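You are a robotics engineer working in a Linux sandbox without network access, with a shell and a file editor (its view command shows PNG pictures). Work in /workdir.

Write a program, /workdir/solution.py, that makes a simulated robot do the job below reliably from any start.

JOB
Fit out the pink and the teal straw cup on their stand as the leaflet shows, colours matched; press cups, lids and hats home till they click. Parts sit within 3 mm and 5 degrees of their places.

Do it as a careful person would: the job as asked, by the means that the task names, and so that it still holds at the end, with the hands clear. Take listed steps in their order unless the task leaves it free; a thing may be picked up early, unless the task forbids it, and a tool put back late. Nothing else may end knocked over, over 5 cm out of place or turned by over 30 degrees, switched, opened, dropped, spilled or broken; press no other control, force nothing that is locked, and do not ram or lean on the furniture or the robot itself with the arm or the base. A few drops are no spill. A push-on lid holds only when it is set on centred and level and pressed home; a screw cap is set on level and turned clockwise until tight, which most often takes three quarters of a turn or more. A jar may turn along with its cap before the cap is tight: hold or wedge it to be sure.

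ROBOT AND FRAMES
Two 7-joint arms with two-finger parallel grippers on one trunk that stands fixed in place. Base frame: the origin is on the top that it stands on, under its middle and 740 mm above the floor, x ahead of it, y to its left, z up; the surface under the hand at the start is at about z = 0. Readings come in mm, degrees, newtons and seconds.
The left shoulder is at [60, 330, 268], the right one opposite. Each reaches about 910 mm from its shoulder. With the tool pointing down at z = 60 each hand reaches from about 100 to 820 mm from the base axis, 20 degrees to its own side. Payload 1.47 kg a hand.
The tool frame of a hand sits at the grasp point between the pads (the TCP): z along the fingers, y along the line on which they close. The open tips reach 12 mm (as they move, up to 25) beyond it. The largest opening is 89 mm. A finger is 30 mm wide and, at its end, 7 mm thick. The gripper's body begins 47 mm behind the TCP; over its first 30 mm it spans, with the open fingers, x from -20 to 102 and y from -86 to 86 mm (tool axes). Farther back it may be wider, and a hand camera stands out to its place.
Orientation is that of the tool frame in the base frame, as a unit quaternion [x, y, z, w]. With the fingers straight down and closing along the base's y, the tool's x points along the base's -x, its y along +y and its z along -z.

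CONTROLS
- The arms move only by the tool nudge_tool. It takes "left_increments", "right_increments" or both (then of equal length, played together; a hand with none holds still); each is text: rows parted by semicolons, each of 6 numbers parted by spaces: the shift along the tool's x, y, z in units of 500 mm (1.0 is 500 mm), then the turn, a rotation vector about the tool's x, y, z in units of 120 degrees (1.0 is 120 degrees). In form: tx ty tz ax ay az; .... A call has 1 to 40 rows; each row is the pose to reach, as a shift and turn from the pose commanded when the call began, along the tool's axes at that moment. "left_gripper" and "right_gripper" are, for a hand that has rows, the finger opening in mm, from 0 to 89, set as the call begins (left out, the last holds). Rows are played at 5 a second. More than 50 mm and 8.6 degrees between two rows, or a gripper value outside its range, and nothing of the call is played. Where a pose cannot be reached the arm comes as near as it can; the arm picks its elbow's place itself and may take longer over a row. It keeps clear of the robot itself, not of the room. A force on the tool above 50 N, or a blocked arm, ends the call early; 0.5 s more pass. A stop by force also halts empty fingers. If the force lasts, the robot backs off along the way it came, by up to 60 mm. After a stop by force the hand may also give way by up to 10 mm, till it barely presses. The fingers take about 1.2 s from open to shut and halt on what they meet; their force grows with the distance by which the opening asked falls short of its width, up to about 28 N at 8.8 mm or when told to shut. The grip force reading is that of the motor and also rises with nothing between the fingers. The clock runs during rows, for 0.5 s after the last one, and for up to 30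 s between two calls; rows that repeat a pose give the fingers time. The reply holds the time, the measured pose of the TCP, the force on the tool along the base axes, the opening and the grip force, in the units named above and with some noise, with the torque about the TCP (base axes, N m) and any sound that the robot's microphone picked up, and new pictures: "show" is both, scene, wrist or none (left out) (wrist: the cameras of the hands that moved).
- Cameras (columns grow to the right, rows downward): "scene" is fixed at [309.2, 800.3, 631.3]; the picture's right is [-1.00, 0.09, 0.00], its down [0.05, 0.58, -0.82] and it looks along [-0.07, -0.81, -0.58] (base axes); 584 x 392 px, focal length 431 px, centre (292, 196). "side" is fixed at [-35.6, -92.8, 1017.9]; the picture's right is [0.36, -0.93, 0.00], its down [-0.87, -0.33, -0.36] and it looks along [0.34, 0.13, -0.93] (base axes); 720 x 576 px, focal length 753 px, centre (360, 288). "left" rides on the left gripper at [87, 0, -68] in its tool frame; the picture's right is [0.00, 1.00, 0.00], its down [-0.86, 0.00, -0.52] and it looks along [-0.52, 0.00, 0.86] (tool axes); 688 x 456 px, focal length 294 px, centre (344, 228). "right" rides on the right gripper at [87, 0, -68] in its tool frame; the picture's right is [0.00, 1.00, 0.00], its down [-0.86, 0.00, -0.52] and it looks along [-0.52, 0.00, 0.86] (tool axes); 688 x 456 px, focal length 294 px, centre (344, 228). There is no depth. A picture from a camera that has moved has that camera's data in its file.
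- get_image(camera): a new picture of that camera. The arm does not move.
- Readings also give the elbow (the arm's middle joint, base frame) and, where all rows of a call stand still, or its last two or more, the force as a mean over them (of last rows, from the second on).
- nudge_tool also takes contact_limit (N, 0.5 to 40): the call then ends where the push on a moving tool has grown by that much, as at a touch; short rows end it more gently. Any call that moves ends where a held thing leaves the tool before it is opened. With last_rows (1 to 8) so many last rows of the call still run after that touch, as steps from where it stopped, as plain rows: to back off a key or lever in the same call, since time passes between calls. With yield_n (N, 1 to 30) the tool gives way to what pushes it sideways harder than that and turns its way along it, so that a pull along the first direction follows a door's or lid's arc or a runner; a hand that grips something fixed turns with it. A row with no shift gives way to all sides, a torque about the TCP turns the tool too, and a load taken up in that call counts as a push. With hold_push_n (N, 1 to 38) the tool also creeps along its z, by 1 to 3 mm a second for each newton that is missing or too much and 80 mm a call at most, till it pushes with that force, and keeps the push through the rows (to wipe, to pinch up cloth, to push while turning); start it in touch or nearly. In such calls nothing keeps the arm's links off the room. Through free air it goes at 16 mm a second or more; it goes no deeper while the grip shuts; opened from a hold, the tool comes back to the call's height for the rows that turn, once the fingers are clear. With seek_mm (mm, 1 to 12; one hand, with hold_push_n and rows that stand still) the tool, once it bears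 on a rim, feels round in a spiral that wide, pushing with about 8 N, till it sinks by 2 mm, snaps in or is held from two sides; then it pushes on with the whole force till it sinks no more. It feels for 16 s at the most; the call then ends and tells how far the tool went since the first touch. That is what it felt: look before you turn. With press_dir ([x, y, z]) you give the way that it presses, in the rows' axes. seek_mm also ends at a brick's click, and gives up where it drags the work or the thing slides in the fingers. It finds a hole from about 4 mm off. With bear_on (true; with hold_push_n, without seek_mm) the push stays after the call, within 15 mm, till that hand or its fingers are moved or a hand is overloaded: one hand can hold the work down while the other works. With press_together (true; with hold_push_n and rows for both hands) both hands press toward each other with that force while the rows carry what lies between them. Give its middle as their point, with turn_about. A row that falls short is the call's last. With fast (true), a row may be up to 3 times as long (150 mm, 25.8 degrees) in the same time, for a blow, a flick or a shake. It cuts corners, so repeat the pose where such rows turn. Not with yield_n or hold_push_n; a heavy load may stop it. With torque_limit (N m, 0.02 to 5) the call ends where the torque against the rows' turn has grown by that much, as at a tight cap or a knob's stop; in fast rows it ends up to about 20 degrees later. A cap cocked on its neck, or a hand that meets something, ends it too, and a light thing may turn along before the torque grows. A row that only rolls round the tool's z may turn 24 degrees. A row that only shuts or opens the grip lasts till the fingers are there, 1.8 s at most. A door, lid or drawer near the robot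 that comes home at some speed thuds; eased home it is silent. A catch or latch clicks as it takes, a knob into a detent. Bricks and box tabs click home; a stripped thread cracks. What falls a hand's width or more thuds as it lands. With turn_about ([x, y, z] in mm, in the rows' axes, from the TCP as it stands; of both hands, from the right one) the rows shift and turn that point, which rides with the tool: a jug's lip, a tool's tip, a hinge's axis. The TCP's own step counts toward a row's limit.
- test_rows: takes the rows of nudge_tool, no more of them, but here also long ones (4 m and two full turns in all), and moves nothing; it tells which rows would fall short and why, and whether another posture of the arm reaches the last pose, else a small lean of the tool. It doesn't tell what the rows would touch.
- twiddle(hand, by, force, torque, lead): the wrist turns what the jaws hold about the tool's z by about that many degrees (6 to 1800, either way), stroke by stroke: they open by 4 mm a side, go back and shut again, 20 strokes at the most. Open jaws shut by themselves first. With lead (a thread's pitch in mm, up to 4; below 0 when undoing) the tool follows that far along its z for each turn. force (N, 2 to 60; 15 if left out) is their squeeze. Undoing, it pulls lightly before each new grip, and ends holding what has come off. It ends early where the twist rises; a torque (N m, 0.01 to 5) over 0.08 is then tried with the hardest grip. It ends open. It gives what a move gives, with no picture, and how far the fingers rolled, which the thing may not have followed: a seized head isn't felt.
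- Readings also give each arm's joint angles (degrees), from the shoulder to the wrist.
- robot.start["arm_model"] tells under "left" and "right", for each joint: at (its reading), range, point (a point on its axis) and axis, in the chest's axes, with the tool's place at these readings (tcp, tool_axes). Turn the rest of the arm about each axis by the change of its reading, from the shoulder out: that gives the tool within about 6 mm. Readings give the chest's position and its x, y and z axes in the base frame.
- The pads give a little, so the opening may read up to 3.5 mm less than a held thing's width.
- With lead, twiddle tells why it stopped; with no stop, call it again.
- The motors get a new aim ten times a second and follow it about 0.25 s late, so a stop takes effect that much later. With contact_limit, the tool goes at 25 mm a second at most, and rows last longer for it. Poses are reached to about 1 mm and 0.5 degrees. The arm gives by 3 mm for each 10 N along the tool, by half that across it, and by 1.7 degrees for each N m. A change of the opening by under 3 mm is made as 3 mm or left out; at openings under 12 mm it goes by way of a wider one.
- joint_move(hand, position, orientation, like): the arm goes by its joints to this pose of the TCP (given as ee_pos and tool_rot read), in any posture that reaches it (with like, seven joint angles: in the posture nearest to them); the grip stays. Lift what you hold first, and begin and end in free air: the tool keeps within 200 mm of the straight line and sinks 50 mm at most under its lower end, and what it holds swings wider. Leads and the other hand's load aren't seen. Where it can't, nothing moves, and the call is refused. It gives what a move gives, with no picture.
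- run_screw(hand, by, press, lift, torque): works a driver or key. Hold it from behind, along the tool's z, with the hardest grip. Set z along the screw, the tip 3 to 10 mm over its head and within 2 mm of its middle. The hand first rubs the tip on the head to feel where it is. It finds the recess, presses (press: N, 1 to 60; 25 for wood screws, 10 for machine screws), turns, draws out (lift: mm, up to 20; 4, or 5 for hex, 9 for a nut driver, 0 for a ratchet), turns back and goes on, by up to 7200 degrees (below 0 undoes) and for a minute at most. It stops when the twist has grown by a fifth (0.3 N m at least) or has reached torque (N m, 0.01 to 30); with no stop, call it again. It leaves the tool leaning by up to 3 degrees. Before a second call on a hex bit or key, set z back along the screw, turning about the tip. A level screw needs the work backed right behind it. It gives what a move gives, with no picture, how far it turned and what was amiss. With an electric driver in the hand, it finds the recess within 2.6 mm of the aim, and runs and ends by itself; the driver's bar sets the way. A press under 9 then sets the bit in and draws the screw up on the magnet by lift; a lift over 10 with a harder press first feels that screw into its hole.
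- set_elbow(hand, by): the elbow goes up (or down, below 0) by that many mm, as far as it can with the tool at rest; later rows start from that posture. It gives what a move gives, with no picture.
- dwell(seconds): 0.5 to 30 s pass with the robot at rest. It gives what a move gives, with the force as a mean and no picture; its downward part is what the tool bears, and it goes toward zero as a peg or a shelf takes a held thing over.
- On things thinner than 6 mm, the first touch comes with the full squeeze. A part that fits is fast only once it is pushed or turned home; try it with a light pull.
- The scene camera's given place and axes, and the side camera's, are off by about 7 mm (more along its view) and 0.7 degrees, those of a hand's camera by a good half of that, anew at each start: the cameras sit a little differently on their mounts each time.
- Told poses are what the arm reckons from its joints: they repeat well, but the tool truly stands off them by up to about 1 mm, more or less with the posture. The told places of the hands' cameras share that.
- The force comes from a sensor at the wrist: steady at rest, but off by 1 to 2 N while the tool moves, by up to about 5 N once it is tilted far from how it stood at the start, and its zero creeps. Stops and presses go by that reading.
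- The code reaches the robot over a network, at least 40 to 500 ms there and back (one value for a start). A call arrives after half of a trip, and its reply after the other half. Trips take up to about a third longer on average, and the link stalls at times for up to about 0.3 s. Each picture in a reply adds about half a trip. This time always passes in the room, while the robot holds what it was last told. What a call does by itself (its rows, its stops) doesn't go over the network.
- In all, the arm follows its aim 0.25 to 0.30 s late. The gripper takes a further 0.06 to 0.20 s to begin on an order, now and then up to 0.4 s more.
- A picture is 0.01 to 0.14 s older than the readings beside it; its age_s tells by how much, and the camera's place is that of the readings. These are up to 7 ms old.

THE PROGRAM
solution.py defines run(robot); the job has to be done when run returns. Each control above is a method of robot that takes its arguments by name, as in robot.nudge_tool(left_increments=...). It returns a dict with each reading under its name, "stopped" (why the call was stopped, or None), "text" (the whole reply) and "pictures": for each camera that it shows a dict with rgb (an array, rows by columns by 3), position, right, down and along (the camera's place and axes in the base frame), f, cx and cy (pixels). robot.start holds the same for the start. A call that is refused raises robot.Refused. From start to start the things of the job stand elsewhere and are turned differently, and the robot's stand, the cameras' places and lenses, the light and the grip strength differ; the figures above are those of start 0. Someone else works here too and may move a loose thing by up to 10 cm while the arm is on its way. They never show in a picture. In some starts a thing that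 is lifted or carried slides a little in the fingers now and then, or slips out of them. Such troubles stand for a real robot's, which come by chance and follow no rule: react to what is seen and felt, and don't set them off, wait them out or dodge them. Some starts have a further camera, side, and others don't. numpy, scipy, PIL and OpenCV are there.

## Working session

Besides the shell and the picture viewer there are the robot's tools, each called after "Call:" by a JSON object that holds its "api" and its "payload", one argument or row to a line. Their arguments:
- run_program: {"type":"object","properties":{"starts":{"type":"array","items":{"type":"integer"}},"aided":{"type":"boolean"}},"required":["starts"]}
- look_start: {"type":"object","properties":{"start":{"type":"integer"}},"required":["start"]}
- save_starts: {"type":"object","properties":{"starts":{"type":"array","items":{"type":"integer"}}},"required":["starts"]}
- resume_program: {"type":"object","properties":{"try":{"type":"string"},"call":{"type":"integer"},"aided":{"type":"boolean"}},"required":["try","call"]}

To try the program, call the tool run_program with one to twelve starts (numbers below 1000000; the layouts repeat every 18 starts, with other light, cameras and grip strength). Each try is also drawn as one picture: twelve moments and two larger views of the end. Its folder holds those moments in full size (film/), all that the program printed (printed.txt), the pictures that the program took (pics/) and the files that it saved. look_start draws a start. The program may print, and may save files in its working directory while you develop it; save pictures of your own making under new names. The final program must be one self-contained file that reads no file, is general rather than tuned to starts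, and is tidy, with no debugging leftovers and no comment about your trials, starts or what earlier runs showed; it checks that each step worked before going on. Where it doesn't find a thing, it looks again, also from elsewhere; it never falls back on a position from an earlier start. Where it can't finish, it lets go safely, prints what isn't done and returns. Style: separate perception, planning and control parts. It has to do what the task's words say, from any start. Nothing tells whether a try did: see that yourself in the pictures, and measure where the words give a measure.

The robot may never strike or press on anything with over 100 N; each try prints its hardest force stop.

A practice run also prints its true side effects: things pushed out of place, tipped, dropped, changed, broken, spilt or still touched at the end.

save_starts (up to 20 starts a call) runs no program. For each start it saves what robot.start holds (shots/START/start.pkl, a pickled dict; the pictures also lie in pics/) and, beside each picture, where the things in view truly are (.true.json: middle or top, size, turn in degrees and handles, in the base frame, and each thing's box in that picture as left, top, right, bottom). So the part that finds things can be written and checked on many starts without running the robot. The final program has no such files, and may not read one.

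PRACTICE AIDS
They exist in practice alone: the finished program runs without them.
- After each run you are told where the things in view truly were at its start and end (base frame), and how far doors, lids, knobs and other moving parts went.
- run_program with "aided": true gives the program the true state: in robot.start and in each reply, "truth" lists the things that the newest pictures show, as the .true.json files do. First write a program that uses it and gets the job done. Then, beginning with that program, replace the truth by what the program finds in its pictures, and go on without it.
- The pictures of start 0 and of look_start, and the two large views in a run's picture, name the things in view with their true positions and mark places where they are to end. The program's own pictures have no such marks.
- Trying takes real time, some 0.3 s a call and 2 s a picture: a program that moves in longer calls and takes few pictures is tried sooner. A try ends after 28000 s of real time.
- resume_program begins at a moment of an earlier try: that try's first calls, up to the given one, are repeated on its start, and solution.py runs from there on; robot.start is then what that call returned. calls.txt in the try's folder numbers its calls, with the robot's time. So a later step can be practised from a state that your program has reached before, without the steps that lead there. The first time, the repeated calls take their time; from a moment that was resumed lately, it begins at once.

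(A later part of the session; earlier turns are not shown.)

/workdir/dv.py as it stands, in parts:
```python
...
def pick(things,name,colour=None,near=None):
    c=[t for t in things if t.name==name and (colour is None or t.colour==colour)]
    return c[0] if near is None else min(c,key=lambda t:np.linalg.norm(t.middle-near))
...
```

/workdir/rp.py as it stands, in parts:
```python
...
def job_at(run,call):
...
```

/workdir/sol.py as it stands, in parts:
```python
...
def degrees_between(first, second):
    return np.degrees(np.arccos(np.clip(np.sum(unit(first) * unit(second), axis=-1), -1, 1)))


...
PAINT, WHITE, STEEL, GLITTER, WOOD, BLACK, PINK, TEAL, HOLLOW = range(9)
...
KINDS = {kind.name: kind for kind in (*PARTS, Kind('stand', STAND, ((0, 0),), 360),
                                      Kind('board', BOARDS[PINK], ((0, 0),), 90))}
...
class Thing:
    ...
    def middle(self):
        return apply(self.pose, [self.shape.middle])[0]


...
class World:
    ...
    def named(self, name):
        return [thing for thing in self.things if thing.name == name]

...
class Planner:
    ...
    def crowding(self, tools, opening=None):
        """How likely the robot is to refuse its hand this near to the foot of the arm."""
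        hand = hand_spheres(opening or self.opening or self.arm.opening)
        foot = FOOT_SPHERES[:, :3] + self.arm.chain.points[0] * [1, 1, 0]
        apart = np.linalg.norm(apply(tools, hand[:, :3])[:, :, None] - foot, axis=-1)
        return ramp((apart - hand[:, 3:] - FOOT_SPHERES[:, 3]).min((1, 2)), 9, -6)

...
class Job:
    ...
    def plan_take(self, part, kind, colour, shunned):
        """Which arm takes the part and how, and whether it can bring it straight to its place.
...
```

```bash
cd /workdir; cat > tnear.py <<'E'
from rp import *
import sys
M.note=lambda *a:0
for run,call,name,col in [('023_start128',550,'hat',PINK),('023_start133',671,'hat',TEAL),('030_start211',725,'hat',PINK),('030_start211',743,'hat',PINK),('030_start211',849,'hat',TEAL),('032_start211',78,'hat',TEAL)][int(sys.argv[1])::2]:
    job=job_at(run,call); part=pick(job.world.things,name,col); t0=time.time()
    if call==725:
        job.stacks[TEAL].setdefault('charm',[t for t in job.world.named('charm') if t not in job.stacks[PINK].values()][0])
    plan=job.plan_take(part,KINDS[name],col,[])
    if plan is None: print(run,call,part.middle.round(),degrees_between(part.pose[:3,2],Z),None,time.time()-t0); continue
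    w,g,direct=plan; T=part.pose@g.hold
    print(run,call,part.middle.round(),degrees_between(part.pose[:3,2],Z).round(),w.arm.side,direct,round(g.cost,1),'mk' if g.pinch.makeshift else '','lean',degrees_between(T[:3,2],-Z).round(),'crowd',w.planner.crowding(np.array([T,g.way.tool]),g.opening).round(2),np.degrees(g.way.last_posture).round(),round(time.time()-t0),flush=True)
E
python3 tnear.py 0 > o0.txt 2>&1 & python3 tnear.py 1; wait; cat o0.txt;  awk '{n=substr($1,2)+0} n>=668 && n<=720' runs/023_start133/dev.txt | grep -v still | cut -c1-200
```

```text
023_start133 671 [141. 407.   8.] 105.40188181699669 None 61.28520607948303
030_start211 743 [ 226. -329.   21.] 0.048411063053570416 None 14.985557794570923
032_start211 78 [148. 368.   8.] 110.0 left False 43.7 mk lean 30.0 crowd [1.   0.57] [ 23. -31. -46. 177. -32.  63.  12.] 146
023_start128 550 [ 175. -373.    6.] 111.0 right True 14.6  lean 53.0 crowd [0. 0.] [-14.   5.  30. 162. -27.  66. 157.] 9
030_start211 725 [ 226. -329.   21.] 0.048411063053570416 None 14.013859272003174
030_start211 849 [138. 381.   8.] 109.0 left False 45.1 mk lean 30.0 crowd [1.   0.54] [ 10. -31. -46. 177. -31.  62.  13.] 154
#671 === GRASP <hatt [141.5, 407.4, 7.5] t105.4 h-95>  cost 34.1 w19 open31 lean 48/60 grip [-8.3, -0.0, 25.5] cpu 413
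#686 TROUBLE Mishap('the fingers met something 3 mm short of the hat')
#686 === GRASP <hatt [144.2, 407.2, 6.8] t105.6 h-95> REGRASP cost 36.4 w19 open31 lean 48/60 grip [-8.3, -0.0, 25.5] cpu 440
#702 held [0.86, 0.23, -4.85, 3.23, -0.06, 0.74] [0.43/90] true [143.0, 406.0, 160.0] t106 y139.0
#708 === GRASP <hatt [270.0, 266.3, 15.5] t106.0 h-90>  cost 6.7 w19 open37 lean 61/45 grip [-8.8, -0.0, 21.7] cpu 448
```

```bash
cd /workdir; cat src/47*.py; sed -n 150,330p src/40*.py
```

```text
# =====================================================================================
# Perception: keeping track of things
# =====================================================================================

STRAW_PIVOT = Z * 110   # Where a fitted straw passes through the lid.


def steady(thing):
    """A thing that seems to rest nearly on an end or on its side does so exactly."""
    axis = thing.pose[:3, 2]
    for rest in (Z, -Z, unit(axis * [1, 1, 0])):
        if thing.name != 'straw' and degrees_between(axis, rest) < 3:
            thing.pose = aligned(thing.pose, rest, thing.shape.middle)


def resting_belief(thing):
    if thing.name in ('stand', 'board'):
        return belief(thing, 3, 0.3, 0.05, 2)
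    upright = abs(thing.pose[2, 2]) > 0.999
    yaw = 0.1 if upright and not KINDS[thing.name].period else 6
    return belief(thing, 3, 0.3 if upright else 0.8, 0.15 if upright else 2, yaw,
                  pivot=thing.shape.middle)


def still_there(thing, views, things, least=FIRM_SUPPORT):
    """Whether the views show a thing about where it was, None if they cannot tell.
    If they show it well, its pose is brought up to date."""
    views = views_of(thing.middle, views, 3)
    if not views:
        return None
    others, trial = [each for each in things if each is not thing], replace(thing)
    found = fit_widely(resting_belief(trial), reversals(trial), views, others)
    if found.refutes(GOOD_SUPPORT):
        trial = replace(thing)
        found = fit_widely(resting_belief(trial), ring_of(5), views, others)
    note('still', thing, trial, found)  #DEV
    if found.count < ENOUGH_EDGES:
        return None
    if found.support > FIRM_SUPPORT:
        thing.pose = trial.pose
    return not found.refutes(least)


def pad_contact(grip, pinch):
    """The point of a held part that lies between the middles of the pads."""
    middle = apply(inverse(grip @ pinch.frame), [Z * (tip_depth(pinch.width) - 12)])[0]
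    return apply(pinch.frame, [Z * np.clip(middle[2], pinch.bottom, pinch.top)])[0]


def width_between_pads(part, tool, opening):
    """How far apart a part at its pose would keep the pads."""
    x, y, z = apply(inverse(tool) @ part.pose, part.shape.edges.point).T
    tip = tip_depth(opening)
    between = y[(np.abs(x) < PAD_HALF_WIDTH + 1) & (z < tip + 1) & (z > tip - PAD_LENGTH)]
    return np.ptp(between) if len(between) else 0.0


def held_belief(part, tool, pinch):
    """The pads fix a held part across themselves; along them it may have slid and turned."""
    return belief(part, (2, 0.5), 2, (0.7, 3), 0.7, tool[:3, :3], pad_contact(part.grip, pinch),
                  spin=3 if KINDS[part.name].period else 0)


def follow_slide(part, tool, opening, pinch, views, things):
    """Finds a held part in the fingers, also if it has slid there."""
    others = [each for each in things if each is not part]
    pivot = tool @ shift(*apply(part.grip, [pad_contact(part.grip, pinch)])[0])
    lean, best = min(11, 400 / part.shape.reach), None
    favour = 1.04 if len(views) > 1 else 1.25
    for leans in ((0,), (-lean, lean), lean * np.array([-4, -3, -2, 2, 3, 4])):
        trial = replace(part)
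        motions = [pivot @ shift(aside, 0, deeper) @ turn(Y, degrees) @ inverse(pivot)
                   for aside, deeper, degrees in product((-6, 0, 6), (-6, 0, 6, 12), leans)]
        found = fit_widely(held_belief(trial, tool, pinch), motions + reversals(trial), views,
                           others, favour,
                           lambda slid: width_between_pads(slid, tool, opening) > opening - 1.2)
        if best is None or found.merit > favour * best[0].merit:
            best = found, trial.pose
        if best[0].support > 0.55:
            break
    note('held', _tw(part.pose, best[1]), best[0], _true(trial))  #DEV
    if best[0].support > FIRM_SUPPORT:
        part.pose, part.grip = best[1], inverse(tool) @ best[1]


def stack_beliefs(stack):
    """Beliefs in the things that carry the next part. stack maps names to the stand and to the
    parts fitted on one of its seats."""
    beliefs = [belief(stack['stand'], 1.5, 0.3, 0.05, 1)]
    column = [stack[name] for name in ('boot', 'cup', 'lid') if name in stack]
    if column:
        beliefs.append(replace(belief(column[0], 1.5, 0.3, 0.1, 0.1), riders=column[1:]))
    if 'straw' in stack:
        upright = replace(stack['straw'], pose=aligned(stack['straw'].pose, Z, STRAW_PIVOT))
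        beliefs.append(replace(belief(upright, 0.6, 0.3, 1.0, 0.1, pivot=STRAW_PIVOT),
                               thing=stack['straw']))
    return beliefs


def follow_stack(stack, views, things):
    """Finds the fitted parts again, which have some play, and aligns the views with them."""
    square_up(stack)
    for expected in stack_beliefs(stack)[1:]:
        fit_widely(expected, ring_of(2.2), views, things)
    fit(stack_beliefs(stack), views, things, keep_shifts=True)


def see_together(part, tool, opening, pinch, stack, views, things):
    """Finds a held part and the stack under it; whether the views bear both out."""
    follow_stack(stack, views, things)
    follow_slide(part, tool, opening, pinch, views, things)
    before = part.pose  #DEV
    fits = fit([held_belief(part, tool, pinch), *stack_beliefs(stack)], views, things, (3, 2, 1.5))
    note_lineup(part, before, stack, fits)  #DEV
    part.grip = inverse(tool) @ part.pose
    return not any(each.refutes(0.25) for each in fits)


def find_fitted(part, views, things):
    """Finds a part near the place where it was fitted; its fit."""
    kind = KINDS[part.name]
    expected = belief(part, 1.5, 2, 0.8, 3 if kind.period else 0.1,
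                      pivot=STRAW_PIVOT * (kind.name == 'straw'))
    return fit_widely(expected, [shift(z=3), shift(z=6), *ring_of(2), *ring_of(5, 8)], views, things)


def find_fallen_in(part, views, things):
    """Finds a part near its place, where it may have fallen turned any way; its fit."""
    centre = part.pose @ shift(*part.shape.middle)
    turns = centre @ turn(Z, np.arange(12, KINDS[part.name].period, 12)) @ inverse(centre)
    if len(turns):
        fit_widely(belief(part, 1.5, 2, 0.8, 6), turns, views, things)
    return find_fitted(part, views, things)


def sits_right(part, place):
    mouth = shift(*STRAW_PIVOT * (part.name == 'straw'))
    error = twist_between(place @ mouth, part.pose @ mouth)
    return (np.linalg.norm(error[:2]) < 4.5 and error[2] < 4
            and np.degrees(np.abs(error[3:]).max()) < 4)


def square_up(stack):
    """Puts the fitted parts at the heights, and on the axes, that their fits allow."""
    stand = stack['stand']
    stand.pose = shift(*stand.pose[:2, 3]) @ turn(Z, heading(stand.pose))
    for name, part in stack.items():
        kind = KINDS[name]
        if name in ('cup', 'lid'):
            part.pose = moved(part.pose, stack[kind.mate].pose[:3, 3] - part.pose[:3, 3])
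        if name == 'straw':
            part.pose = moved(part.pose, stack['lid'].middle - apply(part.pose, [STRAW_PIVOT])[0])
        elif name != 'hat':
            part.pose = aligned(part.pose, Z)
        if kind.mate:
            part.pose = moved(part.pose, Z * (STAND_TOP + kind.seat - part.pose[2, 3]))
    scale = colours.mean((1, 2))[:, None] + 25
    tint_slope, light_slope = slopes @ TINT / scale, slopes.mean(-1) / scale
    any_slope = np.linalg.norm(slopes, axis=-1) / scale / np.sqrt(3)
    inner_sign = tint_sign(contour.inner, contour.thing.colour)
    outer_sign = tint_sign(contour.outer, contour.thing.colour)
    tinted_inside, tinted_outside = (np.clip(inner_sign * (side @ TINT) / (side.mean(-1) + 15) / 0.3,
                                             0, 1) for side in (inside, outside))
    colour_edge = np.sign(inner_sign - outer_sign) * tint_slope
    shading = contour.shade[:, None] * light_slope * tinted_inside * tinted_outside ** 2
    inner, outer = contour.inner[:, None], contour.outer[:, None]
    whiteness = (inside.min(-1) / (inside.max(-1) + 1)) ** 2
    return np.select(
        [(inner_sign != 0) & (inner == outer), (inner == GLITTER) & (outer < 0),
         (inner_sign != 0) & (outer < 0), inner_sign != outer_sign,
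         (inner == WHITE) & (contour.shade[:, None] > 0), inner == WHITE, inner == BLACK,
         outer == HOLLOW, inner == HOLLOW],
        [1.2 * shading, np.maximum(colour_edge, 0) + 0.4 * any_slope,
         np.maximum(colour_edge * tinted_inside, 1.2 * shading), colour_edge,
         np.where(light_slope > 0, any_slope, 0) * whiteness, 0.6 * any_slope * whiteness,
         -light_slope * (outer < 0) * (inside.max(-1) < 75), light_slope, 0 * light_slope],
        0.7 * any_slope)


def find_edges(contour, reach):
    """Where the picture has each edge, within reach pixels of the model's, and how clearly."""
    view = contour.view
    pixels = view.project(apply(contour.thing.pose, contour.points))[0]
    steps = np.arange(-np.ceil(2 * reach) - 4, np.ceil(2 * reach) + 5) / 2
    lines = pixels[:, None] + steps[:, None] * contour.across[:, None]
    along = contour.across[:, None, ::-1] * [1, -1]
    colours = np.mean([cv2.remap(view.rgb, (lines + side * along).astype(np.float32), None,
                                 cv2.INTER_LINEAR, borderMode=cv2.BORDER_REPLICATE)
                       for side in (-1.2, 0, 1.2)], axis=0)
    strengths = edge_strengths(contour, colours)
    before, here, after = strengths[:, :-2], strengths[:, 1:-1], strengths[:, 2:]
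    steps = steps[4:-4]
    peaks = np.where((here >= before) & (here > after), np.clip(here, 0, None), 0)
    rows = np.arange(len(pixels))
    best = (np.sqrt(peaks) * np.exp(-0.7 * (steps / reach) ** 2)).argmax(1)
    before, here, after = before[rows, best], here[rows, best], after[rows, best]
    offsets = steps[best] + 0.25 * (before - after) / np.minimum(before - 2 * here + after, -1e-6)
    clearness = np.clip((peaks[rows, best] - 0.025) / 0.12, 0, 1)
    return pixels + np.where(clearness > 0, offsets, 0)[:, None] * contour.across, clearness


@dataclass
class Belief:
    """Where a thing is expected, and how firmly: the inverse covariance of its twist."""
    thing: Thing
    pose: np.ndarray
    firmness: np.ndarray
    views: list = None      # The only views to look for it in, if not in all.
    riders: tuple = ()      # Things that are fixed to it.


def belief(thing, across=10.0, up=10.0, tilt=10.0, yaw=10.0, axes=np.eye(3), pivot=(0, 0, 0),
           spin=0.0):
    """A belief in a thing's present pose, with spreads in mm and degrees along the given axes.
    It turns about the pivot, a point of its own, and by spin about its own z besides."""
    spreads = np.r_[np.broadcast_to(across, 2), up, np.radians(np.r_[np.broadcast_to(tilt, 2), yaw])]
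    modes = np.c_[np.kron(np.eye(2), axes) * spreads, np.r_[0, 0, 0, thing.pose[:3, 2] * np.radians(spin)]]
    modes[:3] += np.cross(thing.pose[:3, :3] @ pivot, modes[3:].T).T
    return Belief(thing, thing.pose, np.linalg.inv(modes @ modes.T))


@dataclass
class Fit:
    """The share of a thing's expected edges that were found, their count and its covariance."""
    support: float
    count: int
    covariance: np.ndarray

    @property
    def merit(self):
        return self.support * self.count ** 0.3

    def refutes(self, least):
        """Whether many edges should have shown, and no more than this share did."""
        return self.count >= ENOUGH_EDGES and self.support <= least


ENOUGH_EDGES = 40
EDGE_NOISE = 0.7    # In pixels.


def edge_rates(contour, found, origin):
    """The distances from the model's edges to those found, and their rates of change
    with a twist of the thing about the origin and with a twist of the lens."""
    view, points = contour.view, apply(contour.thing.pose, contour.points)
    pixels, depth = view.project(points)
    slant = np.sum(contour.across * (pixels - view.centre), axis=1)
    local = np.c_[view.focal * contour.across, -slant] / depth[:, None]
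    pull = local @ view.camera[:3, :3].T
    return (np.sum((found - pixels) * contour.across, axis=1),
            np.c_[pull, np.cross(points - origin, pull)],
            -np.c_[local, np.cross(apply(inverse(view.camera), points), local)])


def fit(beliefs, views, others=(), reaches=(6, 4, 2.5, 1.5, 1.5), lenses=(), keep_shifts=False):
    """Moves the things, and the given lenses, till the models' edges lie on the pictures'.
    Each view may shift a little, since the arms know their poses only so well."""
    things = [each.thing for each in beliefs]
    carriers = {thing: each.thing for each in beliefs for thing in (each.thing, *each.riders)}
    mounts = {thing: inverse(carrier.pose) @ thing.pose for thing, carrier in carriers.items()}
    scene = list(dict.fromkeys([*carriers, *others]))
    copies = {view: copy(view) for each in beliefs for view in each.views or views}
    items = [*things, *lenses, *copies.values()]
    slots = {item: np.arange(6 * k, 6 * k + 6) for k, item in enumerate(items)}
    for reach in reaches:
        contours = [contour_of(thing, copies[view], scene) for each in beliefs
                    for thing in (each.thing, *each.riders) for view in each.views or views]
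        matches = [(each, *find_edges(each, reach)) for each in contours if len(each.points)]
        for width in (0.8 * reach, 0.5 * reach, 0.4 * reach):
            priors = [(each.thing, each.firmness, twist_between(each.thing.pose, each.pose))
                      for each in beliefs]
            priors += [(lens, np.diag(LENS_SPREADS ** -2), twist_between(lens.error, np.eye(4)))
                       for lens in lenses]
            priors += [(shifted, np.diag(VIEW_SPREADS ** -2),
                        twist_between(np.eye(4), inverse(shifted.told) @ view.told))
                       for view, shifted in copies.items()]
            matrix, vector, tallies = normal_equations(priors, matches, width, slots, carriers)
            step = np.linalg.solve(matrix, vector)
            poses = {thing: twisted(thing.pose, step[slots[thing]]) for thing in things}
            for thing, carrier in carriers.items():
                thing.pose = twisted(poses[carrier] @ mounts[thing], np.zeros(6))
            for lens in lenses:
                lens.error = lens.error @ twisted(np.eye(4), step[slots[lens]])
            for shifted in copies.values():
                shifted.told = shifted.told @ twisted(np.eye(4), step[slots[shifted]])
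    if keep_shifts:
        for view, shifted in copies.items():
            view.told = shifted.told
    covariance = np.linalg.inv(matrix)
    return [Fit(tallies[thing][0] / max(tallies[thing][1], 1), int(tallies[thing][1]),
                covariance[np.ix_(slots[thing], slots[thing])]) for thing in things]


def fit_widely(expected, motions, views, others, favour=1.04, possible=None):
    """Fits a thing from where it is expected and from where each motion would bring it.
    It is left at the best possible result, with some favour for the first."""
    things = (expected.thing, *expected.riders)
    starts, results = [thing.pose for thing in things], []
    for motion in (np.eye(4), *motions):
        for thing, start in zip(things, starts):
            thing.pose = motion @ start
        found = fit([replace(expected, pose=motion @ expected.pose)], views, others,
                    (6, 4, 2.5, 1.5))[0]
        if not results or possible is None or possible(expected.thing):
            results.append((found.merit * (1 if results else favour), found,
                            [thing.pose for thing in things]))
    best = max(results, key=lambda result: result[0])
    _, found, poses = best if best[1].count > ENOUGH_EDGES / 2 else results[0]
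    for thing, pose in zip(things, poses):
        thing.pose = pose
    return found


def ring_of(radius, count=6):
    """Level shifts to all sides."""
    angles = np.arange(count) * 2 * np.pi / count
    return pose_of(position=radius * np.c_[np.cos(angles), np.sin(angles), 0 * angles])


def normal_equations(priors, matches, width, slots, carriers):
    """One robust least-squares step, and for each thing its edges found and expected."""
    matrix, vector = np.zeros((6 * len(slots),) * 2), np.zeros(6 * len(slots))
    for item, firmness, pull in priors:
        matrix[np.ix_(slots[item], slots[item])] += firmness
        vector[slots[item]] += firmness @ pull
    tallies = {thing: np.zeros(2) for thing in carriers.values()}
    for contour, found, clearness in matches:
        thing = carriers[contour.thing]
        misses, rates, view_rates = edge_rates(contour, found, thing.pose[:3, 3])
        index = np.concatenate([slots[item] for item in (thing, contour.view, contour.view.lens)
                                if item in slots])
        rates = np.hstack([rates, view_rates, view_rates])[:, :len(index)]
        weights = clearness / (1 + (misses / width) ** 2) ** 2 / EDGE_NOISE ** 2
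        matrix[np.ix_(index, index)] += rates.T @ (rates * weights[:, None])
        vector[index] += rates.T @ (misses * weights)
        tallies[thing] += clearness @ np.exp(-(misses / 1.1) ** 2), len(misses)
    return matrix, vector, tallies
```

```bash
cd /workdir && ls && wc -l src/*.py && cat build.sh && cat tnear.py
```

```text
a.txt
b.txt
ba.py
base.py
bl.py
bl2.py
bound.pkl
build.sh
dev.txt
dev_close.py
dev_collect.py
devlog.py
dims.py
drops.py
dv.py
e1.py
e2.py
ed.py
fake.py
felts.py
flips.py
geo0.py
mkres.py
mont.py
moves.py
o0.txt
o1.txt
ov.py
pics
pr.py
rect.py
refus.py
rp.py
runs
shots
slides.py
sol.py
sol_old.py
solution.py
src
src_v1
src_v2
src_v3
src_v4
src_v5
src_v6
src_v7
start0
t.py
t1.py
t183.py
t184.py
t196.py
t2.py
t205.py
t211.py
t_kin.py
tcup.py
tdet.py
tdrop.py
tflip.py
tflip2.py
tflip3.py
tfoot.py
tfoot2.py
tline.py
tnear.py
tplan.py
tr.py
tsurvey.py
twall.py
twall2.py
twatch.py
v
x1.py
x2.py
x3.py
x4.py
xa.py
xdrop.py
xfoot.py
xp.py
xres.py
    18 src/00_head.py
   269 src/10_geometry.py
   132 src/20_parts.py
   151 src/25_robot.py
    52 src/30_world.py
   330 src/40_perception.py
   375 src/45_search.py
   158 src/47_tracking.py
   259 src/50_planning.py
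   329 src/55_grasps.py
   154 src/60_control.py
   223 src/70_work.py
   481 src/80_job.py
  2931 total
#!/bin/bash
# build.sh -> dev build (sol.py = solution.py, with logging); build.sh final -> solution.py without #DEV lines
cd /workdir
if [ "$1" = final ]; then cat src/*.py | grep -v '#DEV' > solution.py; cp solution.py final.py
else cat src/*.py devlog.py > sol.py; cat sol.py "$@" > solution.py; fi
from rp import *
import sys
M.note=lambda *a:0
for run,call,name,col in [('023_start128',550,'hat',PINK),('023_start133',671,'hat',TEAL),('030_start211',725,'hat',PINK),('030_start211',743,'hat',PINK),('030_start211',849,'hat',TEAL),('032_start211',78,'hat',TEAL)][int(sys.argv[1])::2]:
    job=job_at(run,call); part=pick(job.world.things,name,col); t0=time.time()
    if call==725:
        job.stacks[TEAL].setdefault('charm',[t for t in job.world.named('charm') if t not in job.stacks[PINK].values()][0])
    plan=job.plan_take(part,KINDS[name],col,[])
    if plan is None: print(run,call,part.middle.round(),degrees_between(part.pose[:3,2],Z),None,time.time()-t0); continue
    w,g,direct=plan; T=part.pose@g.hold
    print(run,call,part.middle.round(),degrees_between(part.pose[:3,2],Z).round(),w.arm.side,direct,round(g.cost,1),'mk' if g.pinch.makeshift else '','lean',degrees_between(T[:3,2],-Z).round(),'crowd',w.planner.crowding(np.array([T,g.way.tool]),g.opening).round(2),np.degrees(g.way.last_posture).round(),round(time.time()-t0),flush=True)
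```

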